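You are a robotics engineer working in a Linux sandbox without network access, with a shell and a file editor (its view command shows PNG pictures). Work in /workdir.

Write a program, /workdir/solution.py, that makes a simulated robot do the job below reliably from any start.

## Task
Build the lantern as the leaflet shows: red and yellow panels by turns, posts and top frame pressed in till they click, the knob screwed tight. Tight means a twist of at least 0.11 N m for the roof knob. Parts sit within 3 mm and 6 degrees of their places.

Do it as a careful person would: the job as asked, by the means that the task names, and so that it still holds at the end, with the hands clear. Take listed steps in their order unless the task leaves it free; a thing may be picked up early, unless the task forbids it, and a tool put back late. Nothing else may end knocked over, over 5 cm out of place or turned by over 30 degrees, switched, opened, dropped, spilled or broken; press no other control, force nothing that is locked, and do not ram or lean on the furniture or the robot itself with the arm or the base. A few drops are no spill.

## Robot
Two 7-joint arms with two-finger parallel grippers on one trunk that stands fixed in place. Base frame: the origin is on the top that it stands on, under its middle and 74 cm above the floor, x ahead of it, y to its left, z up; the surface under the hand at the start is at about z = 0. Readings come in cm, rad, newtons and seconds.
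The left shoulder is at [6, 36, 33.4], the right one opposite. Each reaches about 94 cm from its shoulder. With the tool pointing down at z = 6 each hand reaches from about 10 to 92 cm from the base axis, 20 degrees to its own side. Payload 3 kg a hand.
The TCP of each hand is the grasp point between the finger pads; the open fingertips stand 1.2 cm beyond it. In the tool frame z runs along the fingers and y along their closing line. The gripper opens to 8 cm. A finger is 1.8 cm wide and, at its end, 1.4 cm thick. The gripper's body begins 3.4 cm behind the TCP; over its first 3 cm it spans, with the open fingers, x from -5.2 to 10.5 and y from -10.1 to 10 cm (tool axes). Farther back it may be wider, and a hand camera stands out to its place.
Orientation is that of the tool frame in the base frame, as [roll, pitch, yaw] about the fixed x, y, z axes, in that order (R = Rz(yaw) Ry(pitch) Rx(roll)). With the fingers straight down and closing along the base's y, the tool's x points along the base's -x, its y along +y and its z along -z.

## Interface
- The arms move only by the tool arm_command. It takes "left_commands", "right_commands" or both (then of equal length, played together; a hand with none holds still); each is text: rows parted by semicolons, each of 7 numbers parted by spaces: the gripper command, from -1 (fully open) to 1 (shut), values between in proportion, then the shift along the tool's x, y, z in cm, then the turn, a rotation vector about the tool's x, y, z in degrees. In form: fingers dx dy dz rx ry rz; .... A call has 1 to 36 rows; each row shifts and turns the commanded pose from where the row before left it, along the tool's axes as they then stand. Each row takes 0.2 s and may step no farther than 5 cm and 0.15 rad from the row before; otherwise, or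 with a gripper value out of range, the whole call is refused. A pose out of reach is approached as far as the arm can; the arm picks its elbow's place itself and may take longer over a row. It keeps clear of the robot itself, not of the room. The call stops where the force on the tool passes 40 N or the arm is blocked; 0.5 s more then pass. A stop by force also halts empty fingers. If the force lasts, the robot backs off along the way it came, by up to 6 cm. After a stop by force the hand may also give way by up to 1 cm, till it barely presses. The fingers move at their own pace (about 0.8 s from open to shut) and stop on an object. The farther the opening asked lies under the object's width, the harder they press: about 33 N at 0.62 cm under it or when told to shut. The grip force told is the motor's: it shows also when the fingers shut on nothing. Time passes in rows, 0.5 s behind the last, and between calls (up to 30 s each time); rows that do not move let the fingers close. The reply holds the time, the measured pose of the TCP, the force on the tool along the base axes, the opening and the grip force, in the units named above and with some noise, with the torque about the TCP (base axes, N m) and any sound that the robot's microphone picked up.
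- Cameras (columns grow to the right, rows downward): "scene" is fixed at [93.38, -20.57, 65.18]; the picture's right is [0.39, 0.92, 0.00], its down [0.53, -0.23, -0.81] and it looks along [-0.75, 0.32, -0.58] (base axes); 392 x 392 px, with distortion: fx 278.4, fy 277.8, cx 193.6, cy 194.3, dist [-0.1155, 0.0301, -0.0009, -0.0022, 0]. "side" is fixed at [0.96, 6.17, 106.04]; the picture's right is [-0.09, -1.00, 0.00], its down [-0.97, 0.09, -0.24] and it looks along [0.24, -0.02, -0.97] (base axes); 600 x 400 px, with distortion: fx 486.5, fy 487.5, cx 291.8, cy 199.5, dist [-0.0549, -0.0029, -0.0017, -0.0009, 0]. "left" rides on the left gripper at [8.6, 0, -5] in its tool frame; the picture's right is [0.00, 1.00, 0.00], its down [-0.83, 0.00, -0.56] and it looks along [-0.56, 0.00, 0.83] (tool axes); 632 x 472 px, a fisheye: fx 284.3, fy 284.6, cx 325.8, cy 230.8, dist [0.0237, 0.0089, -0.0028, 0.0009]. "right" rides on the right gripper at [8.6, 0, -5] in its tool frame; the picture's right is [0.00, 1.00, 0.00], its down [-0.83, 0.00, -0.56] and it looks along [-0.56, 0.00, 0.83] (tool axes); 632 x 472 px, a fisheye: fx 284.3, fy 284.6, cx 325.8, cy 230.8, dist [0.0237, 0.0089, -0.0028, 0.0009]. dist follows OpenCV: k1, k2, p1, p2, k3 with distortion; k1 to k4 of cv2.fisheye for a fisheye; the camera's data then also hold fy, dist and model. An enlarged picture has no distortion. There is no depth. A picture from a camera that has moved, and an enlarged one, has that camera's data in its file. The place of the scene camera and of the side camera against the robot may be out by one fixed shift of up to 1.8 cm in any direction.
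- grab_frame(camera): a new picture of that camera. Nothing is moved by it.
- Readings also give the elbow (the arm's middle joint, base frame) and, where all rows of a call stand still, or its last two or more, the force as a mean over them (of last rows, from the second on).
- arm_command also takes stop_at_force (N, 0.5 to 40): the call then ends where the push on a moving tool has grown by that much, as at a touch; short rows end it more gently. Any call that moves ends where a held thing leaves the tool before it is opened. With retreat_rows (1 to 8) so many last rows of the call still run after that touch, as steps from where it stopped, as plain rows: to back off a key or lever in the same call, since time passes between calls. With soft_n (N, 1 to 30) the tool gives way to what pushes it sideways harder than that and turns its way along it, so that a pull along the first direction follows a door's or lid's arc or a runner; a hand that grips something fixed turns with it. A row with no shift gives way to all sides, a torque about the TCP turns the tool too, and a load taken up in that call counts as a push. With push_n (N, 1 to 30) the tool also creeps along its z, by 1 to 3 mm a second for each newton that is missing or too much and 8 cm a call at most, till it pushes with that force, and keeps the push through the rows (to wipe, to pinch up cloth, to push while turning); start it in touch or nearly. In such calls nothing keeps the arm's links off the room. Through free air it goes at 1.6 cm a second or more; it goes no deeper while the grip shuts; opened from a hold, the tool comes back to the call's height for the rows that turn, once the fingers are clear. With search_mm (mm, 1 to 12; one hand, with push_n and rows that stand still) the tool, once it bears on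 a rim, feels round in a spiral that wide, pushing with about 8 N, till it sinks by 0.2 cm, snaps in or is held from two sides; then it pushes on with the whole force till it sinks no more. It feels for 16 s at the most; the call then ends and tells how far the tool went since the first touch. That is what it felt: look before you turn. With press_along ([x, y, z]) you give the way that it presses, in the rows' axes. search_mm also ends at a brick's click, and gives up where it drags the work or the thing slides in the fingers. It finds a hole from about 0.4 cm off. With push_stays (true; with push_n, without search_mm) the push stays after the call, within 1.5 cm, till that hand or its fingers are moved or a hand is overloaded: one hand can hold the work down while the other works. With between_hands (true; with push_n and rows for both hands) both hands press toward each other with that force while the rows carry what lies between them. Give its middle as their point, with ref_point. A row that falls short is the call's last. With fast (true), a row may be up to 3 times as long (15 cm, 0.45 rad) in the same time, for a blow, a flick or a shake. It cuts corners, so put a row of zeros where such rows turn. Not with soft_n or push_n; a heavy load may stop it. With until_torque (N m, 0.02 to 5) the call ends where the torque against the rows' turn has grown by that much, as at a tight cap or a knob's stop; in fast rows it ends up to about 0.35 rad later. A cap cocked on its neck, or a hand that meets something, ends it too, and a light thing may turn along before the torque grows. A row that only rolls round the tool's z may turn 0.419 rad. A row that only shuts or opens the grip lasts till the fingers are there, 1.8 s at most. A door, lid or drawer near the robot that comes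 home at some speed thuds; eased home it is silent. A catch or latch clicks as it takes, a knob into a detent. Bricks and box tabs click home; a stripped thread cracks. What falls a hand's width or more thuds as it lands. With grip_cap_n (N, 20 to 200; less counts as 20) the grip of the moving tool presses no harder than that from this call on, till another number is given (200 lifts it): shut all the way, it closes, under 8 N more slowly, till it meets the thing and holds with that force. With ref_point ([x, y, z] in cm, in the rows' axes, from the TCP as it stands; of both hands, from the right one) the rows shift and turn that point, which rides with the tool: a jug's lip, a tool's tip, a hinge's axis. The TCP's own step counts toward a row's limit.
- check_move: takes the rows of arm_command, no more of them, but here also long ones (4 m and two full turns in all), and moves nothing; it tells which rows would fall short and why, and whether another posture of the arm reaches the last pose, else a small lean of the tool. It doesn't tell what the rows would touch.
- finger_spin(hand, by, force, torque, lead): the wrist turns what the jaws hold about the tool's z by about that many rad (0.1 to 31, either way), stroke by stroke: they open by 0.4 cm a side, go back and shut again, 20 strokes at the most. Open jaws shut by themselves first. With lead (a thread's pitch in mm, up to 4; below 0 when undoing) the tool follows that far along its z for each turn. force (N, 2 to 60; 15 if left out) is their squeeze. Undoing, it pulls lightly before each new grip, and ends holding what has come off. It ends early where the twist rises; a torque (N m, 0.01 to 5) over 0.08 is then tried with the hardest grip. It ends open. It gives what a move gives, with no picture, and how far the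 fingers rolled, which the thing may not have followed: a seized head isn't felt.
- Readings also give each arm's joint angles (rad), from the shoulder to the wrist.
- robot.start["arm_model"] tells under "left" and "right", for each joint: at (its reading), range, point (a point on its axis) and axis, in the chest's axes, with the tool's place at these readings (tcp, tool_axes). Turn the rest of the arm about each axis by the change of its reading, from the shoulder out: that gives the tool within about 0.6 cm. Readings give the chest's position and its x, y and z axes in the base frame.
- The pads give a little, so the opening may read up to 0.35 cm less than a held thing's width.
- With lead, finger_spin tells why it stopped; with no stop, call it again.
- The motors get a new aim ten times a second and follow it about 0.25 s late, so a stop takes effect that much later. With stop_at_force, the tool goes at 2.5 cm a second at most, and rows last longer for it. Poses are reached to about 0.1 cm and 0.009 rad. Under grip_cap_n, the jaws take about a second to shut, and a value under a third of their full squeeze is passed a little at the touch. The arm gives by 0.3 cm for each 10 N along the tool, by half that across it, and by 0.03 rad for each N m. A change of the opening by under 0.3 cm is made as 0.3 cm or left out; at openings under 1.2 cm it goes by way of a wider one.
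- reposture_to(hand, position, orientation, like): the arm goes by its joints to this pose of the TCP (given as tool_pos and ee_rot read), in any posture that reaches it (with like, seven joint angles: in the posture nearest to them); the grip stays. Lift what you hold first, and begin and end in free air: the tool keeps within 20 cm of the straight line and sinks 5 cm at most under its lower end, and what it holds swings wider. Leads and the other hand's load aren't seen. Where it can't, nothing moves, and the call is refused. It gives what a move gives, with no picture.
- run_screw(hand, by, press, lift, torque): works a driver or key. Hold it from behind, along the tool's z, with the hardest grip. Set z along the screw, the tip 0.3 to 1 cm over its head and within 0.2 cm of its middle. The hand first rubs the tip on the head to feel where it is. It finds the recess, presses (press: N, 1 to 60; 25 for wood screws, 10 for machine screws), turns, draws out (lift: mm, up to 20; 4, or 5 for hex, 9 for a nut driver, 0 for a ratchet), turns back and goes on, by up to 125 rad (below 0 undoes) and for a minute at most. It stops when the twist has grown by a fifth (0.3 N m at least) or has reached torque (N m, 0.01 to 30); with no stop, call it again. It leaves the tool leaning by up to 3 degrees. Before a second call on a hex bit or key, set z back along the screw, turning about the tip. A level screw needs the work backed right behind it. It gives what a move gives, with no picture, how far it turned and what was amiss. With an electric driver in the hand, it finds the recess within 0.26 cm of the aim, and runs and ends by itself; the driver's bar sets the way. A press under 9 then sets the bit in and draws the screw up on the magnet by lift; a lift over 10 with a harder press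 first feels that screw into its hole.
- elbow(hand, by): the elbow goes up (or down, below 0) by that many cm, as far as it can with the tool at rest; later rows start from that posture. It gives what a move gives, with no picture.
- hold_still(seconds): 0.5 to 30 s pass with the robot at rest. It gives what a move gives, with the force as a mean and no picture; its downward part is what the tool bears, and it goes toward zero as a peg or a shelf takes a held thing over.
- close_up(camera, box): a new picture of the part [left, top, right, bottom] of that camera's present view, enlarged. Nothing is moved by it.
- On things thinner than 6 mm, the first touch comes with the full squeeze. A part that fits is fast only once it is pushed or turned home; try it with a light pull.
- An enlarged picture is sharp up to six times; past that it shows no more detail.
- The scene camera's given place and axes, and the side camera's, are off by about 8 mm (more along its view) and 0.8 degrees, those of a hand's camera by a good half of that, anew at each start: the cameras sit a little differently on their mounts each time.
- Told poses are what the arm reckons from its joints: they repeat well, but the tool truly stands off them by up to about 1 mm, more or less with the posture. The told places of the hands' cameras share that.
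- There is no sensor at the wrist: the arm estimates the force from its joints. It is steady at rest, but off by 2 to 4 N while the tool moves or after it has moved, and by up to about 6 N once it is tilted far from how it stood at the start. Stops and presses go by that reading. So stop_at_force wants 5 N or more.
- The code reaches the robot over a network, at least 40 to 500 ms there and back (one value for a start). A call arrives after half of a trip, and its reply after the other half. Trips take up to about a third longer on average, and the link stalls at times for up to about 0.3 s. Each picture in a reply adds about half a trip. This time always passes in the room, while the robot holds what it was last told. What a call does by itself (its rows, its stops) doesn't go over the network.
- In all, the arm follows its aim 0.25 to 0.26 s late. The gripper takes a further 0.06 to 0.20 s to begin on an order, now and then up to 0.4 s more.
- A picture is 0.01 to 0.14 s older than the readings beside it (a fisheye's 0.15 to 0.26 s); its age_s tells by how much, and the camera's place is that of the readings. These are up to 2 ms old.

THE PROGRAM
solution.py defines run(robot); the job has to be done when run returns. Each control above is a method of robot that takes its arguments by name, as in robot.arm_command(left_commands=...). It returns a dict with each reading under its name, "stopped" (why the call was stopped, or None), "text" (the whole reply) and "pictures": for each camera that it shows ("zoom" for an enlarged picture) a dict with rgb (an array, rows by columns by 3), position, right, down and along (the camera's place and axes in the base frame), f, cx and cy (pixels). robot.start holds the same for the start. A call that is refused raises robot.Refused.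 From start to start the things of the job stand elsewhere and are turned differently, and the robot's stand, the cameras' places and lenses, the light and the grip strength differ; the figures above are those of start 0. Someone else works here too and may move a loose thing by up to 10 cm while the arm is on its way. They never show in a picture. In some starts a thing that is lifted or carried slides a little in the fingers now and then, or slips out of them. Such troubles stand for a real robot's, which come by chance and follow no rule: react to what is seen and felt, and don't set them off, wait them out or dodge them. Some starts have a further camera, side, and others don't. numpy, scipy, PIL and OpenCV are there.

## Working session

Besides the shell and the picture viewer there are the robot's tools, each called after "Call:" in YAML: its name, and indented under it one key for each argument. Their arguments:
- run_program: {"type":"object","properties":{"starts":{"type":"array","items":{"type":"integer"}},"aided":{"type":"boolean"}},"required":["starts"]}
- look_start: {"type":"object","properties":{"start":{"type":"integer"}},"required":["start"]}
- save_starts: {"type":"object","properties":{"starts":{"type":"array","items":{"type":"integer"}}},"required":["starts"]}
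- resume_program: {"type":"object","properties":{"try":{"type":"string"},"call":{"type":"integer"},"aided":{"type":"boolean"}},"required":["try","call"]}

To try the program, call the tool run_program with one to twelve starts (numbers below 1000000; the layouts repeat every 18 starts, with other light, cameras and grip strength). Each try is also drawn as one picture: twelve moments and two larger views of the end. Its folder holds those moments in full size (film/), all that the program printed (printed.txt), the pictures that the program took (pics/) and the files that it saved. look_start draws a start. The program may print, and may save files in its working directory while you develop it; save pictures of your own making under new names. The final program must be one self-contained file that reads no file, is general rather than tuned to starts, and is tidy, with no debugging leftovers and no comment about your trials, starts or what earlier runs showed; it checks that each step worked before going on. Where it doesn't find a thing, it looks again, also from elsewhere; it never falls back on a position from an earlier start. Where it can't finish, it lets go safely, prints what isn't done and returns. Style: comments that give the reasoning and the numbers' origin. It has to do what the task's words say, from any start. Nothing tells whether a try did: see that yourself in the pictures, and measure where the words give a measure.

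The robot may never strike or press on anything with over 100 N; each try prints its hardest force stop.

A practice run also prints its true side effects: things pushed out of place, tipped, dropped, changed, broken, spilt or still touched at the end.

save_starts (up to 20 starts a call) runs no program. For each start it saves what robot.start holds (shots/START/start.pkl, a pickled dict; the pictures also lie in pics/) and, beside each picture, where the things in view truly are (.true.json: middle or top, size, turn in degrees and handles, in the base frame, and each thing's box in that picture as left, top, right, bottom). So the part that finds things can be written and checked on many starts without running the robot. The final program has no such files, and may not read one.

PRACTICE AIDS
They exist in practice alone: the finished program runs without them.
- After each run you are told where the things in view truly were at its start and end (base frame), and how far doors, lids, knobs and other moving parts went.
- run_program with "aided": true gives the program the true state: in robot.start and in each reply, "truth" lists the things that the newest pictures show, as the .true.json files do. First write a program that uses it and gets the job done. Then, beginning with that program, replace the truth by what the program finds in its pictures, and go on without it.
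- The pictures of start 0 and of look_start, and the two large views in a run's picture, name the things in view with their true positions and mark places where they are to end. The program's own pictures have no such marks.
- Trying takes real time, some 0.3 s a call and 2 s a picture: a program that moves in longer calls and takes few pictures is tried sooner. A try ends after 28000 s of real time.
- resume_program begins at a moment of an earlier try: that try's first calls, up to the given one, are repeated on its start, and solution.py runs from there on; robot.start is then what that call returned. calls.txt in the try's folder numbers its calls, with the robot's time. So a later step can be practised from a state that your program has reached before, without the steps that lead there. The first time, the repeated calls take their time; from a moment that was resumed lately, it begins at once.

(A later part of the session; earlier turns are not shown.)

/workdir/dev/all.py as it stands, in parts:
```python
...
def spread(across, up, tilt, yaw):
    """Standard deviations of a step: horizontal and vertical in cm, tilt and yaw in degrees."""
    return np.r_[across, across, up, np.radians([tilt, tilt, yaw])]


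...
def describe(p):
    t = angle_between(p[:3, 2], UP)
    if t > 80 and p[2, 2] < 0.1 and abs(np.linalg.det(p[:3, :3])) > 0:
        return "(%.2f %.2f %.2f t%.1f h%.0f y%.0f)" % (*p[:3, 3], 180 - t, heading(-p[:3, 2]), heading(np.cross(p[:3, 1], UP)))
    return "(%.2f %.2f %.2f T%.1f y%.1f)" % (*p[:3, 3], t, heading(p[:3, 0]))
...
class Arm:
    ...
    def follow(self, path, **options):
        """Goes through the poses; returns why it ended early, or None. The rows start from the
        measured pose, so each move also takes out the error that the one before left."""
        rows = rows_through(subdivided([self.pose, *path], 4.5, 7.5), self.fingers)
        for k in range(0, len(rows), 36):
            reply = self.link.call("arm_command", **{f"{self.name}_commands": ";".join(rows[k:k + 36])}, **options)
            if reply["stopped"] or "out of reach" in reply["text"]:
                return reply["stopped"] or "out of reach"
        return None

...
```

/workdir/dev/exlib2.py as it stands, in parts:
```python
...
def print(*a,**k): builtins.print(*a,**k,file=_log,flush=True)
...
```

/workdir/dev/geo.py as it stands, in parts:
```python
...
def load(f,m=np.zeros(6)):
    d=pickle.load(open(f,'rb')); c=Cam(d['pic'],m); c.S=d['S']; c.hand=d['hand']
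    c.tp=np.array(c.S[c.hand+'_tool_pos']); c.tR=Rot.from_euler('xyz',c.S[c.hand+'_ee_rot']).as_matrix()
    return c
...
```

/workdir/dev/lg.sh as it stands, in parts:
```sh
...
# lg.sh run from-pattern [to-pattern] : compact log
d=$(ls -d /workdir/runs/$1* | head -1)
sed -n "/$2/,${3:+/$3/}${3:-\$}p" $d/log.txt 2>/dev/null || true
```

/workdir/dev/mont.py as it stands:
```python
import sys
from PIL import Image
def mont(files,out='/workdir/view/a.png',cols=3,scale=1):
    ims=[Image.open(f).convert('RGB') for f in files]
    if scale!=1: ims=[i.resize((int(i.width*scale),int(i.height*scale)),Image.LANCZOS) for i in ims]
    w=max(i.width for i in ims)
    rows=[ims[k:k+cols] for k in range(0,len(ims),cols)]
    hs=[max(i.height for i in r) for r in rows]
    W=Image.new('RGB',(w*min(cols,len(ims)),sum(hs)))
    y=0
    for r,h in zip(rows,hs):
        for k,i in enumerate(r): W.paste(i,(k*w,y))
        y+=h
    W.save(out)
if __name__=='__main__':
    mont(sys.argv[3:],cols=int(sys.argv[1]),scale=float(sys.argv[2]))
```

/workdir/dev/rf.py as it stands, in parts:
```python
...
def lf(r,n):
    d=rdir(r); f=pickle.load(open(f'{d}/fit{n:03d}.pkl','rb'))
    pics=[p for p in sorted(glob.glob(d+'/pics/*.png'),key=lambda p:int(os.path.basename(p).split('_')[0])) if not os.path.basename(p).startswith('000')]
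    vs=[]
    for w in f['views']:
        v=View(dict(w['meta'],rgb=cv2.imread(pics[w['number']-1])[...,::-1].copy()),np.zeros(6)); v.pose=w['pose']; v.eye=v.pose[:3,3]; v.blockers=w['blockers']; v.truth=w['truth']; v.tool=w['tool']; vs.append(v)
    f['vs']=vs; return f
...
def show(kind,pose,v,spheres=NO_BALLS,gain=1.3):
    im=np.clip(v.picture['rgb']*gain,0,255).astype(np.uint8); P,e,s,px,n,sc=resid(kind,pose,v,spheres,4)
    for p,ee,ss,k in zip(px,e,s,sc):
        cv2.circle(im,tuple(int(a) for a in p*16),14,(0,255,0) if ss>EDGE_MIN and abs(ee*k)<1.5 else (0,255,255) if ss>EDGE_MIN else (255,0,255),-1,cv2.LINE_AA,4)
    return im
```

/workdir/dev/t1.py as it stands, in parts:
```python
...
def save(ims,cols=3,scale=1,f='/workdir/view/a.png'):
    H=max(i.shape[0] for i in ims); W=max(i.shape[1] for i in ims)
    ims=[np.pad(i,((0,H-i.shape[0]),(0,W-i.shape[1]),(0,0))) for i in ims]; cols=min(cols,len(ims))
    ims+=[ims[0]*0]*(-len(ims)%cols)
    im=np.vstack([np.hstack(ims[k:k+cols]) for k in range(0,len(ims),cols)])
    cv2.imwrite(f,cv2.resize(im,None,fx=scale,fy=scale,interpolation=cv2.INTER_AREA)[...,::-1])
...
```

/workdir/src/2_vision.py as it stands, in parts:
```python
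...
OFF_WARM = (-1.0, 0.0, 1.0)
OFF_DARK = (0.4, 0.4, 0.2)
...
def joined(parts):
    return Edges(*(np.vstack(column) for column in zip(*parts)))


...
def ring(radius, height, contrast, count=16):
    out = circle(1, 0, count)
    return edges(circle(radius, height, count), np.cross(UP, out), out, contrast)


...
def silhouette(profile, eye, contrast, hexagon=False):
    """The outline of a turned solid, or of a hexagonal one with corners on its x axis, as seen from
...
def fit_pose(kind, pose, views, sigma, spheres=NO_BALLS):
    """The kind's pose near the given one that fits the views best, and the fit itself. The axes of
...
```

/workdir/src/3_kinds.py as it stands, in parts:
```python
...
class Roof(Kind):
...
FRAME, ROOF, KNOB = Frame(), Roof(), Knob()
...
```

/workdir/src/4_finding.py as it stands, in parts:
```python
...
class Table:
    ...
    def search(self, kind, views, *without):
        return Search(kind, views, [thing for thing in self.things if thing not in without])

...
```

```bash
cd /workdir; cat > dev/lg.py <<'E'
import sys,re,glob
# lg.py run [from] [to] [-a]: compact log
a=[x for x in sys.argv[1:] if x!='-a']; full='-a' in sys.argv
d=sorted(glob.glob('/workdir/runs/'+a[0]+'*'))[0]; L=open(d+'/log.txt').read().splitlines()
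i=next((k for k,l in enumerate(L) if len(a)>1 and re.search(a[1],l)),0)
j=next((k for k,l in enumerate(L) if k>i and len(a)>2 and re.search(a[2],l)),len(L))
out=[]
for l in L[i:j]:
    if not full and re.search(r'settle |travel',l): continue
    l=re.sub(r'step \[.*\] share','sh',l); l=re.sub(r'dbt.*','',l)
    l=re.sub(r"stopped in row (\d+) \(\w+ hand\): the force on the tool changed by as much[^']*",r'F\1',l).replace('arm_command ','')
    l=re.sub(r' +',' ',l)
    if ' truth ' in l: out[-1]+=re.sub(r'.*err','err',l); continue
    if re.search(r"! \d+ \['F\d+'\]",l): continue
    out.append(l[:230])
print('\n'.join(out))
E
python3 dev/lg.py 023 '===== candle holder' '===== candle \(' | cut -c1-260 | head -24; python3 dev/lg.py 023 '===== red'
```

```text
 76 ===== candle holder (25.46 -2.70 0.00 T0.0 y21.2) 100.1
 82 inspect candle holder (25.74 -2.85 0.00 T0.0 y-8.0) 0.909
 88 inspect candle holder (25.64 -2.69 2.80 t0.0 h-173 y7) 0.952
 89 fit#9 candle holder (25.54 -2.73 2.84 t0.0 h68 y6) sh 0.97 n147 err [ 0.13 -0.03 0.04] tilt 0 yaw -48.0
 89 SETBACK no way to take the candle holder
 89 ===== candle holder (25.54 -2.73 2.84 t0.0 h68 y6) 123.5
 93 inspect candle holder (25.29 -2.78 2.80 t0.0 h171 y-9) 0.909
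 99 inspect candle holder (25.61 -2.80 0.00 T0.0 y16.3) 0.952
 101 fit#10 candle holder (25.51 -2.75 -0.02 T0.1 y11.7) sh 0.97 n146 err [ 0.11 -0.05 -0.02] tilt 0 yaw -48.0
 107 WAY 1.6 left (25.51 -2.74 3.08 t0.1 h60 y-93) -> (39.13 -0.06 4.30 t0.0 h-135 y45) True 4.5
 111 fit#11 candle holder (25.56 -2.78 -0.02 T0.1 y11.7) sh 0.99 n75 err [ 0.16 -0.08 -0.02] tilt 0 yaw -48.0
 116 gripped candle holder 4.43 [ 0.032 -0. -0.032]
 124 fit#12 candle holder hold (38.99 -0.33 3.77 T0.9 y150.1) sh 0.67 n56 err [ 0.1 -0.02 -0.03] tilt 0 yaw 87.0
 124 fit#13 candle holder hold (39.02 -0.30 3.74 T0.5 y150.3) sh 0.75 n63 err [ 0.14 0. -0.06] tilt 0 yaw 87.0
 126 fit#14 lantern (39.11 -0.03 -0.00 T0.0 y30.1) sh 0.94 n148 
 131 touch -0.001 [ 0.103 -0.011] [-0.5 0.5 0.1]
 134 fit#15 candle holder (39.13 -0.11 1.31 T0.5 y150.1) sh 0.88 n38 err [ 0.03 -0.12 0.11] tilt 0 yaw 83.0
 341 ===== red panel (43.56 35.42 0.60 T0.0 y91.5) 450.1
 341 WAY 0.8 left (43.56 35.42 10.30 t0.0 h91 y-89) -> (33.83 -0.15 10.92 t0.1 h65 y-90) True 0.3
 345 fit#45 red panel (43.69 35.72 0.59 T1.4 y91.2) sh 0.92 n48 err [ 0.13 0.03 -0.02] tilt 1 yaw -88.0
 349 gripped red panel 0.26 [-0.002 0. -0.023]
 355 fit#46 red panel hold (29.93 -0.20 14.80 T0.2 y89.3) sh 1.00 n56 err [ 0.12 -0.07 0. ] tilt 0 yaw -90.0
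 357 fit#47 lantern (39.04 -0.15 0.01 T0.1 y30.1) sh 0.81 n665 
 370 touch -0.018 [ 0.021 -0.054] [-1.2 0.6 2.3]
 374 fit#48 red panel (33.84 0.00 1.00 T3.5 y90.1) sh 0.83 n10 err [-0.05 0.44 -0.21] tilt 2 yaw -89.0
 374 ===== red panel (30.96 35.09 0.60 T0.0 y91.5) 487.9
 378 way? 2.3 right (30.96 35.09 10.30 t0.0 h-89 y91) -> (41.65 -4.63 10.92 t0.1 h55 y-150) 8 right hand would fall short: row 7 (row 7: the arm would meet the other arm; short by 1.1 cm and 0.0 rad; another posture of the arm rea
 380 way? 2.4 right (30.96 35.09 10.30 t0.0 h91 y-89) -> (41.65 -4.63 10.92 t0.1 h55 y-150) 12 right hand would fall short: row 11 (row 11: the arm would meet the other arm; short by 1.2 cm and 0.0 rad; another posture of the arm 
 382 way? 3.3 right (30.96 35.09 10.90 t0.0 h-89 y91) -> (41.65 -4.63 11.52 t0.1 h55 y-150) 8 right hand would fall short: row 7 (row 7: the arm would meet the other arm; short by 1.2 cm and 0.0 rad; another posture of the arm rea
 384 way? 3.4 right (30.96 35.09 10.90 t0.0 h91 y-89) -> (41.65 -4.63 11.52 t0.1 h55 y-150) 12 right hand would fall short: row 11 (row 11: the arm would meet the other arm; short by 1.2 cm and 0.0 rad; another posture of the arm 
 385 WAY 4.3 right (30.96 35.09 10.90 t10.0 h-89 y91) -> (41.65 -4.63 11.52 t9.9 h-150 y30) True 0.3
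 390 fit#49 red panel (30.94 35.31 0.60 T1.3 y92.1) sh 1.00 n52 err [-0.08 0.01 -0. ] tilt 1 yaw -88.0
 393 gripped red panel 0.26 [ 0. 0. -0.018]
 399 fit#50 red panel hold (43.61 -8.03 14.70 T0.3 y30.1) sh 0.96 n54 err [-0.06 -0.03 -0. ] tilt 0 yaw -150.0
 401 fit#51 lantern (38.82 -0.17 0.03 T0.1 y30.0) sh 0.84 n645 
 412 touch -0.03 [0.023 0.001] [ 1.7 0.9 -0.1]
 415 fit#52 red panel (41.42 -4.67 1.24 T0.1 y30.0) sh 0.00 n0 err [ 0.13 -0.26 0.04] tilt 3 yaw -150.0
 415 ===== red panel (26.76 34.98 0.60 T0.0 y91.5) 537.5
 417 way? 4.4 right (26.76 34.98 10.30 t0.0 h91 y-89) -> (41.42 4.34 10.93 t0.1 h72 y-30) 11 right hand would fall short: row 10, 11, 12 (row 10: the arm would meet the other arm; short by 4.5 cm and 0.0 rad; another posture of th
 418 way? 4.6 right (26.76 34.98 10.30 t10.0 h-89 y91) -> (41.42 4.34 10.93 t10.0 h150 y-30) 6 right hand would fall short: row 5 (row 5: the arm would meet the other arm; short by 2.1 cm and 0.0 rad; another posture of the arm re
 420 WAY 5.4 right (26.76 34.98 10.30 t10.0 h-89 y-89) -> (41.42 4.34 10.93 t10.0 h150 y150) True 0.3
 426 fit#53 red panel (26.69 35.25 0.59 T0.6 y91.3) sh 1.00 n52 err [-0.15 0.06 -0.01] tilt 0 yaw -88.0
 430 gripped red panel 0.26 [ 0.014 0. -0.032]
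 438 fit#54 red panel hold (43.40 7.68 14.61 T0.3 y-30.1) sh 0.84 n47 err [-0.03 -0. 0.01] tilt 1 yaw 150.0
 439 fit#55 lantern (38.91 -0.15 0.04 T0.0 y30.1) sh 0.79 n605 
 446 touch -0.04 [0.033 0.025] [0.7 0. 0.8]
 450 fit#56 red panel (41.48 4.30 1.23 T1.1 y-30.0) sh 0.85 n11 err [-0.07 -0. 0.03] tilt 2 yaw 150.0
 450 ===== yellow panel (47.76 35.53 0.60 T0.0 y91.5) 582.1
 454 WAY 0.4 left (47.76 35.53 10.30 t0.0 h91 y-89) -> (36.30 4.36 10.93 t0.0 h108 y-150) True 0.3
 458 fit#57 yellow panel (47.90 35.81 0.58 T1.4 y91.3) sh 0.98 n51 err [ 0.07 0.01 -0.02] tilt 1 yaw -88.0
 461 gripped yellow panel 0.26 [-0.03 0. 0.01]
 466 fit#58 yellow panel hold (34.27 7.75 14.51 T0.6 y29.2) sh 0.98 n55 err [ 0.04 -0.09 -0.09] tilt 1 yaw -150.0
 467 fit#59 lantern (39.06 -0.17 0.03 T0.0 y30.1) sh 0.70 n506 
 476 touch 1.001 [ 0.084 -0.019] [-0.6 2. 1.6]
 478 pressed 0.931 [ 0.004 -0.019] [-1.3 1.2 -0.7] 6
 481 fit#60 yellow panel hold (34.47 7.80 14.76 T0.5 y29.8) sh 0.98 n55 err [ 0.07 -0.05 -0.04] tilt 0 yaw -149.0
 482 fit#61 lantern (39.07 -0.18 0.01 T0.1 y30.2) sh 0.71 n525 
 494 touch 1.007 [ 0.039 -0.015] [-1. 0.4 0.9]
 496 pressed -0.053 [0.029 0.005] [-1. 0.9 1.1] 6
 499 fit#62 yellow panel (36.59 4.39 0.99 T3.4 y30.2) sh 0.83 n10 err [ 0.46 0.06 -0.22] tilt 0 yaw -149.0
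 499 ===== yellow panel (39.36 35.31 0.60 T0.0 y91.5) 653.0
 499 WAY 1.9 left (39.36 35.31 10.30 t0.0 h91 y-89) -> (36.49 -4.68 10.91 t0.1 h59 y-30) True 0.3
 502 fit#63 yellow panel (39.48 35.56 0.59 T1.6 y91.4) sh 1.00 n52 err [ 0.14 -0.03 -0.01] tilt 2 yaw -88.0
 505 gripped yellow panel 0.26 [ 0.048 0. -0.028]
 510 fit#64 yellow panel hold (34.60 -8.10 14.85 T0.6 y150.4) sh 0.86 n48 err [ 0.18 -0.05 -0.05] tilt 0 yaw -30.0
 512 fit#65 lantern (39.01 -0.15 0.03 T0.1 y30.3) sh 0.76 n537 
 520 touch -0.047 [0.08 0.034] [0.1 1.8 2.7]
 524 fit#66 yellow panel (36.29 -4.58 1.01 T3.5 y150.3) sh 0.83 n10 err [-0.5 -0.01 -0.2 ] tilt 3 yaw -30.0
 524 ===== yellow panel (35.16 35.20 0.60 T0.0 y91.5) 688.5
 527 WAY 2.4 right (35.16 35.20 10.30 t0.0 h-89 y91) -> (44.21 -0.12 10.92 t0.1 h56 y90) True 0.3
 531 fit#67 yellow panel (35.11 35.43 0.61 T1.6 y91.9) sh 0.98 n51 err [-0.03 -0.07 0.01] tilt 2 yaw -88.0
 535 gripped yellow panel 0.26 [ 0.009 -0. -0.034]
 540 fit#68 yellow panel hold (48.02 -0.18 14.76 T0.4 y89.7) sh 1.00 n56 err [-0.04 0.03 -0.04] tilt 0 yaw -90.0
 542 fit#69 lantern (38.86 -0.16 0.05 T0.1 y30.3) sh 0.73 n484 
 552 touch -0.06 [0.057 0.024] [ 0.2 -0.4 0.6]
 555 fit#70 yellow panel (44.03 -0.29 1.03 T3.2 y90.2) sh 0.92 n11 err [-0.01 -0.39 -0.17] tilt 1 yaw -89.0
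 555 ===== top frame (42.44 21.11 0.60 T0.0 y32.2) 734.0
 558 inspect top frame (42.37 21.10 0.60 T0.0 y39.6) 0.872
 566 inspect top frame (42.69 20.92 0.60 T0.0 y31.9) 0.928
 567 fit#71 top frame (42.40 21.20 0.61 T0.2 y31.7) sh 0.92 n281 err [ 3.5 15.31 -3.29] tilt 0 yaw -59.0
 567 WAY 0.4 left (42.40 21.21 4.31 t0.2 h74 y47) -> (38.85 -0.13 16.15 t0.1 h100 y45) True 2.2
 571 fit#72 top frame (42.57 21.22 0.60 T0.1 y31.7) sh 0.89 n144 err [ 3.68 15.33 -3.3 ] tilt 0 yaw -59.0
 574 gripped top frame 2.1 [-0.026 -0. -0.04 ]
 578 fit#73 top frame hold (28.98 9.63 17.52 T0.3 y30.3) sh 0.75 n107 err [-4.72 6.72 13.62] tilt 0 yaw 150.0
 578 fit#74 top frame hold (28.98 9.64 17.52 T0.2 y30.3) sh 0.75 n107 err [-4.72 6.72 13.62] tilt 0 yaw 150.0
 580 fit#75 lantern (39.02 -0.15 0.07 T0.1 y30.4) sh 0.56 n270 
 587 touch 0.076 [0.042 0.011] [0.3 1.6 0.9]
 589 ! 531 ['heard: snap', 'F1']
 590 pressed -0.304 [-0.018 0.001] [ 1.8 0. -0.7] 7
 595 fit#76 top frame (39.04 -0.21 12.38 T0.2 y30.4) sh 0.68 n23 err [-2.26 4.08 9.08] tilt 5 yaw -150.0
 595 ===== roof (42.16 -20.80 0.60 T0.0 y7.2) 790.9
 600 inspect roof (42.17 -20.54 0.60 T0.0 y27.5) 0.743
 612 inspect roof (42.24 -20.65 0.60 T0.0 y26.6) 0.854
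 613 fit#77 roof (42.08 -21.06 0.72 T0.4 y28.0) sh 0.83 n173 err [0.09 0.05 0.12] tilt 0 yaw -91.0
 614 WAY 0.4 right (42.10 -21.03 5.47 t0.4 h45 y28) -> (39.02 -0.12 18.42 t0.1 h91 y-135) True 3.0
 619 fit#78 roof (41.84 -21.18 0.74 T0.2 y28.0) sh 0.71 n74 err [-0.16 -0.07 0.14] tilt 0 yaw -91.0
 623 gripped roof 2.94 [-0.004 -0. 0.017]
 634 fit#79 roof hold (48.89 -10.05 22.70 T1.1 y-134.9) sh 0.34 n33 err [0.02 0.09 0.1 ] tilt 0 yaw 106.0
 634 fit#80 roof hold (48.90 -10.06 22.76 T1.9 y-134.9) sh 0.38 n37 err [0.05 0.1 0.16] tilt 0 yaw 106.0
 635 fit#81 lantern (38.86 -0.19 0.09 T0.1 y30.9) sh 0.28 n86 
 641 fit#82 roof hold (42.45 -0.01 22.70 T0.6 y-129.6) sh 0.43 n42 err [-0.04 0.06 0.1 ] tilt 1 yaw 112.0
 641 fit#83 roof hold (42.49 -0.02 22.75 T0.4 y-129.9) sh 0.34 n33 err [0. 0.08 0.15] tilt 1 yaw 112.0
 642 fit#84 lantern (31.78 8.75 -0.01 T0.0 y34.6) sh 0.02 n7 
 647 fit#85 roof hold (28.20 -2.52 22.60 T0.3 y-143.6) sh 0.37 n36 err [0.01 0.09 0.1 ] tilt 1 yaw 98.0
 647 fit#86 roof hold (28.22 -2.53 22.64 T0.7 y-143.5) sh 0.36 n35 err [0.03 0.1 0.14] tilt 1 yaw 98.0
 649 fit#87 lantern (19.77 8.73 0.01 T0.0 y21.0) sh 0.01 n2 
 650 SETBACK the lantern can't be made out
```

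```bash
cd /workdir; R=runs/023_start16; python3 dev/mont.py 3 0.85 $R/fit075.jpg $R/fit081.jpg $R/fit079.jpg $R/fit078.jpg $R/fit073.jpg $R/fit048.jpg; python3 -c "
import pickle,glob,os
pics=[p for p in sorted(glob.glob('$R/pics/*.png')) if '/000' not in p]
for n in (48,52,56,62,66,70,76):
    f=pickle.load(open('$R/fit%03d.pkl'%n,'rb')); print(n,pics[f['views'][0]['number']-1],[(t['centre'],t['tilt']) for t in f['views'][0]['truth'] if 'panel' in t['name'] and t['centre'][1]<20])
"
```

```text
48 runs/023_start16/pics/370_zoom.png [([33.9, -0.1, 6.7], 2)]
52 runs/023_start16/pics/408_zoom.png [([41.3, -4.4, 6.7], 3), ([33.9, -0.1, 6.7], 2)]
56 runs/023_start16/pics/438_zoom.png [([41.5, 4.2, 6.7], 2), ([41.3, -4.4, 6.7], 3), ([33.9, -0.1, 6.7], 2)]
62 runs/023_start16/pics/488_zoom.png [([41.4, 4.2, 6.7], 2), ([41.3, -4.3, 6.7], 4), ([34.0, -0.1, 6.7], 3), ([36.4, 4.5, 6.7], 0)]
66 runs/023_start16/pics/514_zoom.png [([41.4, 4.2, 6.7], 2), ([41.3, -4.3, 6.7], 4), ([36.5, -4.4, 6.7], 3), ([34.0, -0.1, 6.7], 3), ([36.4, 4.5, 6.7], 0)]
70 runs/023_start16/pics/543_zoom.png [([41.4, 4.2, 6.7], 3), ([44.0, -0.2, 6.7], 1), ([41.3, -4.3, 6.7], 4), ([36.5, -4.4, 6.7], 3), ([34.0, -0.1, 6.7], 4), ([36.4, 4.5, 6.7], 0)]
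76 runs/023_start16/pics/587_zoom.png [([41.4, 4.1, 6.7], 3), ([44.1, -0.2, 6.7], 0), ([41.3, -4.3, 6.7], 5), ([36.5, -4.4, 6.7], 3), ([34.1, -0.2, 6.7], 4), ([36.4, 4.4, 6.7], 0)]
```

View /workdir/view/a.png

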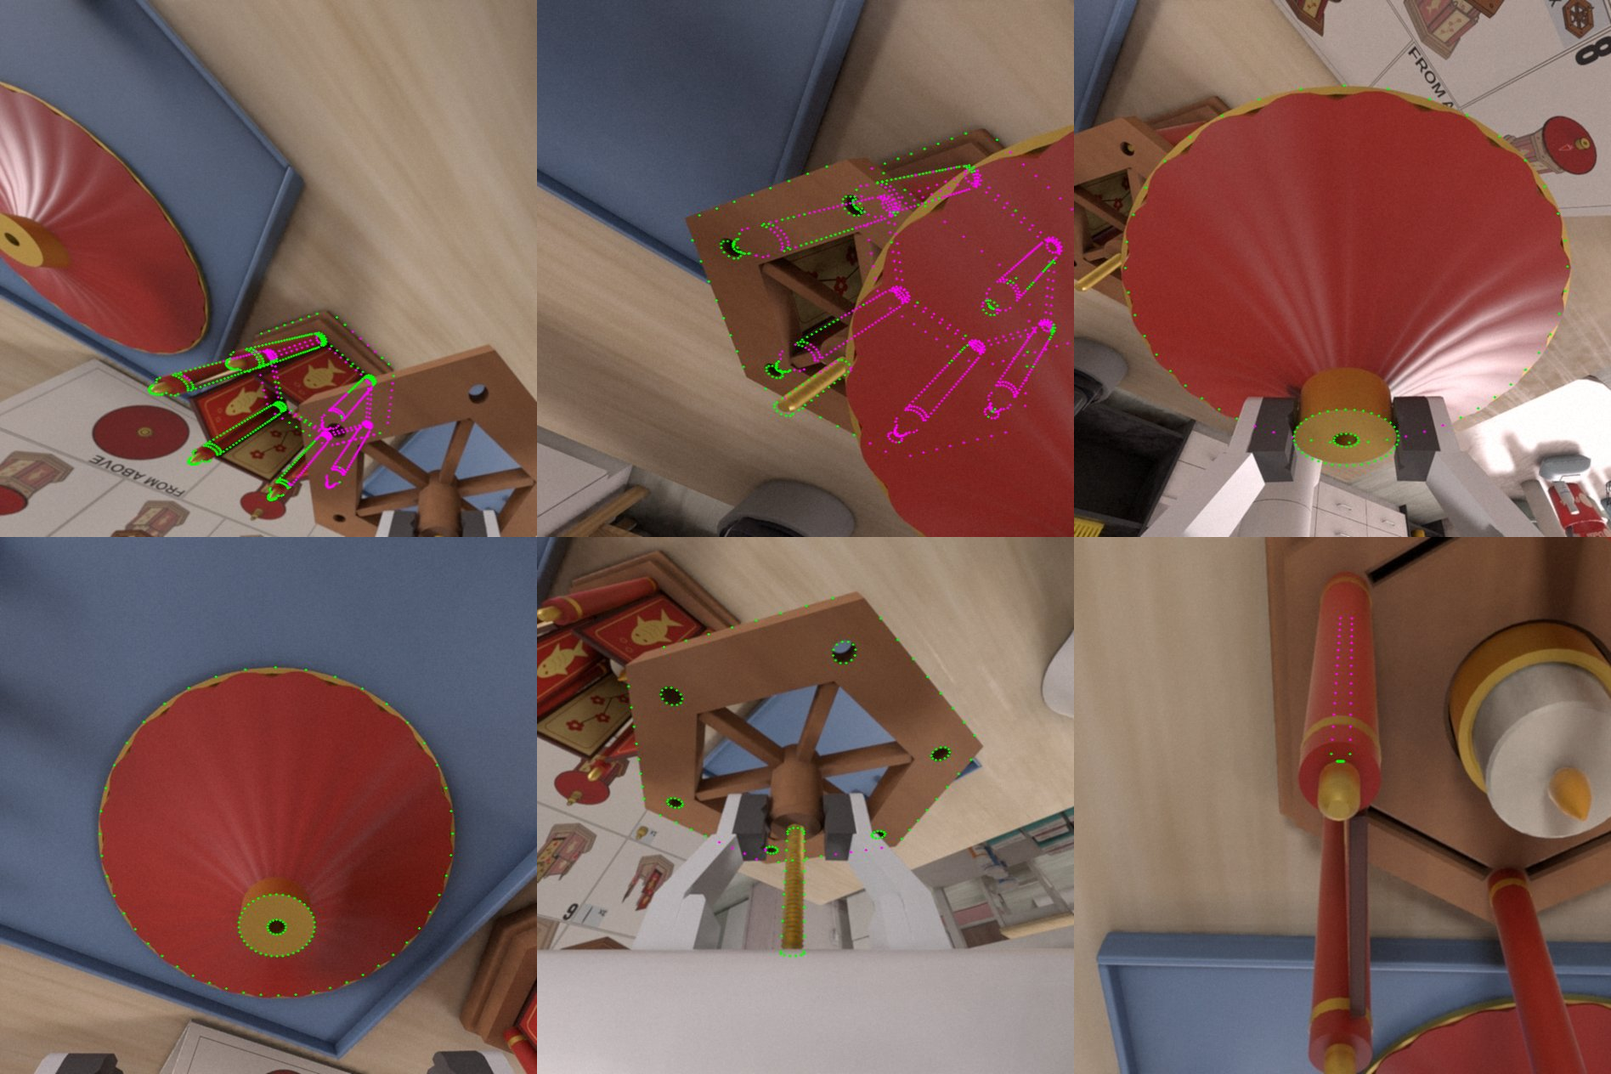

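```bash
cd /workdir; sed -n '362,372p' runs/023_start16/calls.txt; cat > solution.py <<'E'
def run(robot):
    h="left"
    def tr(r,tag):
        print(tag, r[h+"_gripper_width"], r[h+"_tool_pos"], [(t['centre'],t['tilt']) for t in r.get('truth',[]) if 'panel' in t['name'] and t['centre'][1]<20])
    def cmd(s,**k): return robot.arm_command(**{h+"_commands":s},**k)
    tr(robot.grab_frame(camera=h),'start')
    f=1-0.62/4
    tr(cmd(f"{f} 0 0 0 0 0 0"),'open')
    tr(robot.hold_still(seconds=1),'wait')
    tr(cmd(";".join([f"{f} 0 0 -0.5 0 0 0"]*6)),'up')
    tr(cmd(f"{f} 0 0 -4 0 0 0"),'up')
    tr(robot.hold_still(seconds=10),'wait')
    tr(robot.grab_frame(camera=h),'end')
E
```

```text
362 533.7 s arm_command
363 535.5 s arm_command
364 536.3 s arm_command
365 537.5 s hold_still
366 537.5 s close_up
367 538.3 s check_move
368 538.4 s check_move
369 538.7 s check_move
370 538.8 s check_move
371 539.1 s check_move
372 539.3 s check_move
```

Call:
resume_program:
  try: "runs/023_start16"
  call: 365
  aided: true

```text
start 16: the program crashed; ended at 538 s after 1 calls; force stops 0; side effects: none; picture: runs/024_start16/film.png
truly, at the start (base frame, cm): lantern base middle [39.0, 0.0, 1.2], turned -90.0 degrees; candle holder middle [25.4, -2.7, 1.4], turned -48.0 degrees; battery candle middle [14.7, 24.1, 3.5], turned 100.0 degrees; fish panel middle [26.7, 35.2, 6.1], turned -88.0 degrees; blossom panel middle [35.3, 35.5, 6.1], turned -88.0 degrees; fish panel middle [30.9, 35.3, 6.1], turned -88.0 degrees; blossom panel middle [39.5, 35.6, 6.1], turned -88.0 degrees; fish panel middle [43.7, 35.7, 6.1], turned -88.0 degrees; blossom panel middle [47.7, 35.8, 6.1], turned -88.0 degrees; lantern roof middle [42.0, -21.1, 2.9], turned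 -91.0 degrees; lantern post middle [27.8, -35.2, 6.7], turned -91.0 degrees; lantern post middle [32.0, -35.2, 6.7], turned -91.0 degrees; lantern post middle [36.2, -35.3, 6.7], turned -91.0 degrees; lantern post middle [40.4, -35.4, 6.7], turned -91.0 degrees; lantern post middle [44.6, -35.5, 6.7], turned -91.0 degrees; lantern post middle [48.8, -35.5, 6.7], turned -91.0 degrees
truly, at the end (base frame, cm): lantern base middle [38.9, -0.1, 1.2], turned -90.0 degrees; candle holder middle [39.0, -0.1, 2.6], turned 83.0 degrees; battery candle middle [38.9, -0.1, 5.0], turned 9.0 degrees; fish panel middle [26.9, 35.2, 6.1], turned -88.0 degrees; blossom panel middle [35.3, 35.5, 6.1], turned -88.0 degrees; fish panel middle [41.3, -4.4, 6.7], turned -150.0 degrees; blossom panel middle [39.5, 35.6, 6.1], turned -88.0 degrees; fish panel middle [33.9, -0.1, 6.7], turned -89.0 degrees; blossom panel middle [47.7, 35.8, 6.1], turned -88.0 degrees; lantern roof middle [42.0, -21.1, 2.9], turned -91.0 degrees; lantern post middle [44.1, 2.9, 7.3], turned -14.0 degrees; lantern post middle [38.9, 5.9, 7.3], turned -59.0 degrees; lantern post middle [44.1, -3.1, 7.3], turned 135.0 degrees; lantern post middle [33.7, 2.9, 7.3], turned 150.0 degrees; lantern post middle [38.9, -6.1, 7.3], turned 1.0 degrees; lantern post middle [33.7, -3.1, 7.3], turned 165.0 degrees
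Traceback (most recent call last):
  File "solution.py", line 6, in run
    tr(robot.grab_frame(camera=h),'start')
    ~~^^^^^^^^^^^^^^^^^^^^^^^^^^^^^^^^^^^^
  File "solution.py", line 4, in tr
    print(tag, r[h+"_gripper_width"], r[h+"_tool_pos"], [(t['centre'],t['tilt']) for t in r.get('truth',[]) if 'panel' in t['name'] and t['centre'][1]<20])
               ~^^^^^^^^^^^^^^^^^^^^
KeyError: 'left_gripper_width'
```

```bash
cd /workdir; grep -n close_up runs/023_start16/calls.txt | awk '{print $1}' | cut -d: -f2 | tr '\n' ' ' | cut -c100-; echo; sed -n '322,333p' runs/023_start16/calls.txt; sed -i 's/r\[h+"_gripper_width"\], r\[h+"_tool_pos"\]/r.get(h+"_gripper_width"), r.get(h+"_tool_pos")/' solution.py
```

```text
194 205 210 220 221 230 235 242 243 255 262 269 270 277 282 291 292 301 306 313 314 329 344 351 352 366 376 385 386 394 401 409 410 423 424 442 447 454 455 467 474 482 483 495 501 509 514 522 523 537 543 552 557 565 566 571 572 577 578 

322 480.5 s arm_command
323 481.5 s arm_command
324 483.1 s arm_command
325 484.1 s arm_command
326 485.9 s arm_command
327 486.8 s arm_command
328 487.9 s hold_still
329 487.9 s close_up
330 488.3 s check_move
331 493.9 s arm_command
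332 494.2 s check_move
333 494.3 s check_move
```

Call:
resume_program:
  try: "runs/023_start16"
  call: 324
  aided: true

```text
start 16: the program ran to its end; ended at 500 s after 7 calls; force stops 0; side effects: none; picture: runs/025_start16/film.png
truly, at the start (base frame, cm): lantern base middle [39.0, 0.0, 1.2], turned -90.0 degrees; candle holder middle [25.4, -2.7, 1.4], turned -48.0 degrees; battery candle middle [14.7, 24.1, 3.5], turned 100.0 degrees; fish panel middle [26.7, 35.2, 6.1], turned -88.0 degrees; blossom panel middle [35.3, 35.5, 6.1], turned -88.0 degrees; fish panel middle [30.9, 35.3, 6.1], turned -88.0 degrees; blossom panel middle [39.5, 35.6, 6.1], turned -88.0 degrees; fish panel middle [43.7, 35.7, 6.1], turned -88.0 degrees; blossom panel middle [47.7, 35.8, 6.1], turned -88.0 degrees; lantern roof middle [42.0, -21.1, 2.9], turned -91.0 degrees; lantern post middle [27.8, -35.2, 6.7], turned -91.0 degrees; lantern post middle [32.0, -35.2, 6.7], turned -91.0 degrees; lantern post middle [36.2, -35.3, 6.7], turned -91.0 degrees; lantern post middle [40.4, -35.4, 6.7], turned -91.0 degrees; lantern post middle [44.6, -35.5, 6.7], turned -91.0 degrees; lantern post middle [48.8, -35.5, 6.7], turned -91.0 degrees
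truly, at the end (base frame, cm): lantern base middle [38.9, -0.1, 1.2], turned -90.0 degrees; candle holder middle [39.0, -0.1, 2.6], turned 83.0 degrees; battery candle middle [38.9, -0.1, 5.0], turned 9.0 degrees; fish panel middle [26.7, 35.2, 6.1], turned -88.0 degrees; blossom panel middle [35.3, 35.5, 6.1], turned -88.0 degrees; fish panel middle [30.9, 35.3, 6.1], turned -88.0 degrees; blossom panel middle [39.5, 35.6, 6.1], turned -88.0 degrees; fish panel middle [33.7, -0.2, 6.7], turned -89.0 degrees; blossom panel middle [47.7, 35.8, 6.1], turned -88.0 degrees; lantern roof middle [42.0, -21.1, 2.9], turned -91.0 degrees; lantern post middle [44.1, 2.9, 7.3], turned -14.0 degrees; lantern post middle [38.9, 5.9, 7.3], turned -59.0 degrees; lantern post middle [44.1, -3.1, 7.3], turned 135.0 degrees; lantern post middle [33.7, 2.9, 7.3], turned 150.0 degrees; lantern post middle [38.9, -6.1, 7.3], turned 1.0 degrees; lantern post middle [33.7, -3.1, 7.3], turned 165.0 degrees
start None None [([33.7, -0.2, 6.7], 0)]
open 0.72 [33.78, -0.1, 10.88] [([33.7, -0.2, 6.7], 0)]
wait 0.72 [33.78, -0.1, 10.88] [([33.7, -0.2, 6.7], 0)]
up 0.72 [33.8, -0.13, 13.83] [([33.7, -0.2, 6.7], 0)]
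up 0.72 [33.82, -0.11, 17.82] [([33.7, -0.2, 6.7], 0)]
wait 0.72 [33.82, -0.13, 17.82] [([33.7, -0.2, 6.7], 0)]
end None None [([33.7, -0.2, 6.7], 0)]
```

```bash
cd /workdir; cat > /tmp/a.py <<'E'
exec(open('/workdir/dev/rf.py').read())
F=[lf(23,n) for n in (77,78,79,82,85)]
def ev(R,h,rh,H,r0,pr=False):
    Roof.outline=lambda s,eye: joined([silhouette([(R,0),(R,h)],eye,OFF_WARM), silhouette([(rh,3.4),(rh,H)],eye,(0.3,-1.,0.)), ring(r0,H,OFF_DARK,16)])
    o=[];ims=[]
    for f in F:
        p,fit=fit_pose(ROOF,f['prior'],f['vs'],spread(.2,.1,.6,.01),f['spheres']); o.append('%s %.2f'%(describe(p)[:-6],fit.share)); ims.append(show(ROOF,p,f['vs'][0]))
    print(R,h,rh,H,r0,*o)
    if pr: save([ims[0],ims[1],ims[2]],3,.9)
ev(8.5,.21,1.5,4.6,.36)
ev(8.5,.4,1.5,4.6,.36,True)
ev(8.55,.3,1.5,4.6,.36)
ev(8.6,.3,1.5,4.6,.36)
ev(8.6,.21,1.5,4.6,.36)
E
python3 /tmp/a.py; python3 -c "
import pickle
f=pickle.load(open('/workdir/runs/023_start16/fit079.pkl','rb')); print([t for t in f['views'][0]['truth'] if 'roof' in t['name']])"
```

```text
8.5 0.21 1.5 4.6 0.36 (42.08 -21.03 0.78 T0.3  0.71 (41.84 -21.19 0.81 T0.4  0.82 (48.89 -10.04 22.65 T0.4 y- 0.40 (42.44 0.00 22.70 T0.5 y- 0.46 (28.23 -2.53 22.59 T0.3 y- 0.40
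8.5 0.4 1.5 4.6 0.36 (42.08 -21.05 0.74 T0.1  0.81 (41.85 -21.17 0.73 T0.1  0.89 (48.88 -10.05 22.64 T0.6 y- 0.52 (42.47 -0.04 22.66 T0.3 y- 0.53 (28.25 -2.57 22.56 T0.6 y- 0.49
8.55 0.3 1.5 4.6 0.36 (42.11 -21.10 0.71 T0.2  0.81 (41.88 -21.15 0.71 T0.1  0.89 (48.85 -10.08 22.63 T0.6 y- 0.47 (42.44 -0.07 22.67 T0.2 y- 0.51 (28.21 -2.59 22.56 T0.5 y- 0.47
8.6 0.3 1.5 4.6 0.36 (42.11 -21.13 0.64 T0.1  0.76 (41.93 -21.13 0.64 T0.0  0.89 (48.81 -10.12 22.61 T0.7 y- 0.51 (42.41 -0.11 22.64 T0.2 y- 0.56 (28.17 -2.62 22.54 T0.6 y- 0.53
8.6 0.21 1.5 4.6 0.36 (42.11 -21.13 0.67 T0.2  0.76 (41.92 -21.14 0.70 T0.3  0.88 (48.82 -10.12 22.61 T0.7 y- 0.45 (42.41 -0.09 22.66 T0.3 y- 0.46 (28.16 -2.60 22.56 T0.5 y- 0.45
[{'name': 'lantern roof', 'centre': [48.9, -10.1, 24.9], 'size': [17.0, 17.0, 4.6], 'yaw': 106.0, 'tilt': 0, 'foot_top_z': [22.5, 27.3]}]
```

View /workdir/view/a.png

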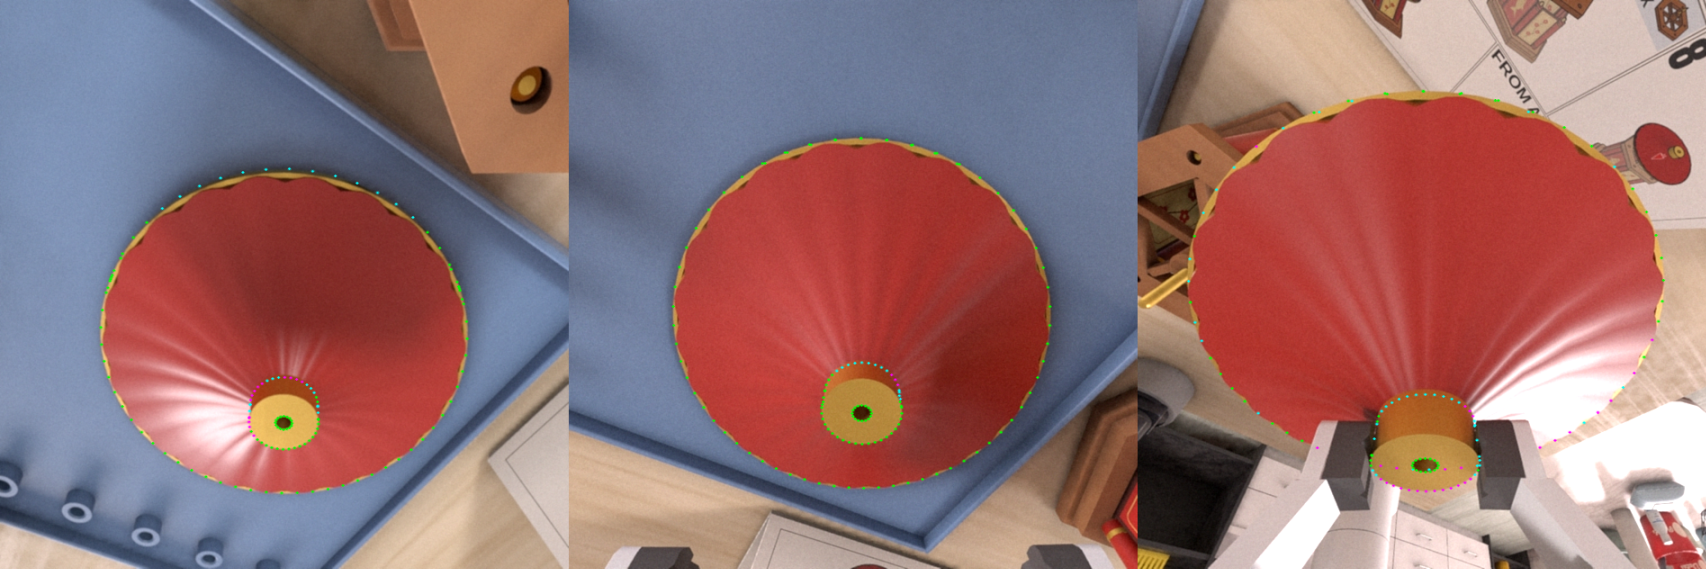

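```bash
cd /workdir; sed -i '/^ev(/d; s/(rh,3.4),(rh,H)\],eye,(0.3,-1.,0.)/(rh,hf),(rh,H)],eye,(0.3,-1.,0.6)/; s/def ev(R,h,rh,H,r0,/def ev(R,h,rh,H,r0,hf,/; s/print(R,h,rh,H,r0,/print(R,h,rh,H,r0,hf,/' /tmp/a.py; cat >> /tmp/a.py <<'E'
for R,h,hf,r0 in ((8.57,.38,3.25,.36),(8.57,.38,3.15,.36),(8.6,.35,3.2,.36),(8.6,.35,3.2,.34),(8.55,.45,3.2,.35),(8.6,.4,3.3,.35)): ev(R,h,1.5,4.6,r0,hf)
E
python3 /tmp/a.py
```

```text
8.57 0.38 1.5 4.6 0.36 3.25 (42.12 -21.12 0.63 T0.1  0.93 (41.91 -21.14 0.64 T0.2  1.00 (48.82 -10.09 22.59 T0.7 y- 0.73 (42.43 -0.09 22.61 T0.3 y- 0.73 (28.18 -2.60 22.51 T0.7 y- 0.69
8.57 0.38 1.5 4.6 0.36 3.15 (42.13 -21.13 0.64 T0.0  0.92 (41.91 -21.14 0.65 T0.3  1.00 (48.82 -10.09 22.59 T0.3 y- 0.72 (42.43 -0.10 22.61 T0.5 y- 0.70 (28.16 -2.62 22.51 T0.7 y- 0.63
8.6 0.35 1.5 4.6 0.36 3.2 (42.13 -21.15 0.61 T0.1  0.92 (41.93 -21.13 0.62 T0.2  0.99 (48.80 -10.11 22.58 T0.5 y- 0.73 (42.41 -0.12 22.60 T0.4 y- 0.77 (28.15 -2.62 22.50 T0.7 y- 0.74
8.6 0.35 1.5 4.6 0.34 3.2 (42.13 -21.15 0.60 T0.1  0.92 (41.93 -21.13 0.61 T0.1  1.00 (48.80 -10.11 22.58 T0.6 y- 0.74 (42.41 -0.12 22.61 T0.4 y- 0.77 (28.15 -2.62 22.51 T0.7 y- 0.76
8.55 0.45 1.5 4.6 0.35 3.2 (42.12 -21.11 0.64 T0.1  0.93 (41.89 -21.15 0.63 T0.4  1.00 (48.83 -10.08 22.59 T0.4 y- 0.73 (42.44 -0.10 22.60 T0.7 y- 0.78 (28.15 -2.62 22.49 T0.8 y- 0.74
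8.6 0.4 1.5 4.6 0.35 3.3 (42.12 -21.13 0.58 T0.1  0.90 (41.93 -21.13 0.59 T0.3  0.94 (48.80 -10.11 22.57 T0.5 y- 0.66 (42.41 -0.12 22.58 T0.2 y- 0.73 (28.16 -2.62 22.49 T0.7 y- 0.67
```

```bash
cd /workdir; ls; wc -l src/*; ls dev; cat dev/build.py
```

```text
dev
pics
runs
shots
solution.py
src
start0
view
   31 src/0_dev.txt
  121 src/1_geometry.py
  248 src/2_vision.py
  258 src/3_kinds.py
  202 src/4_finding.py
  244 src/5_arm.py
  282 src/6_planner.py
  415 src/7_job.py
 1801 total
all.py
build.py
cal.pkl
collect.py
exlib.py
exlib2.py
geo.py
kin.py
lg.py
lg.sh
m1.py
m2.py
m3.py
m4.py
m5.py
m6.py
m7.py
m8.py
m9.py
mont.py
mount0r.npy
mount16l.npy
mount16r.npy
probe1.txt
rf.py
t1.py
t2.py
t3.py
t4.py
t5.py
t6.py
t7.py
t8.py
t9.py
truth.pkl
truth.py
v1.py
v2.py
v3.py
worlds.pkl
import glob,sys
dev=len(sys.argv)<2 or sys.argv[1]!='final'
parts=[open(f).read() for f in sorted(glob.glob('/workdir/src/*.py'))]
if dev: parts.insert(1,open('/workdir/src/0_dev.txt').read())
s='\n'.join(p.strip('\n')+'\n\n' for p in parts).rstrip('\n')+'\n'
if not dev: s=''.join(l for l in s.splitlines(True) if '#DEV' not in l)
if len(sys.argv)>1 and sys.argv[1].endswith('.py'): s+=open(sys.argv[1]).read()
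open('/workdir/solution.py','w').write(s); compile(s,'solution.py','exec'); print(len(s.splitlines()),'lines')
```

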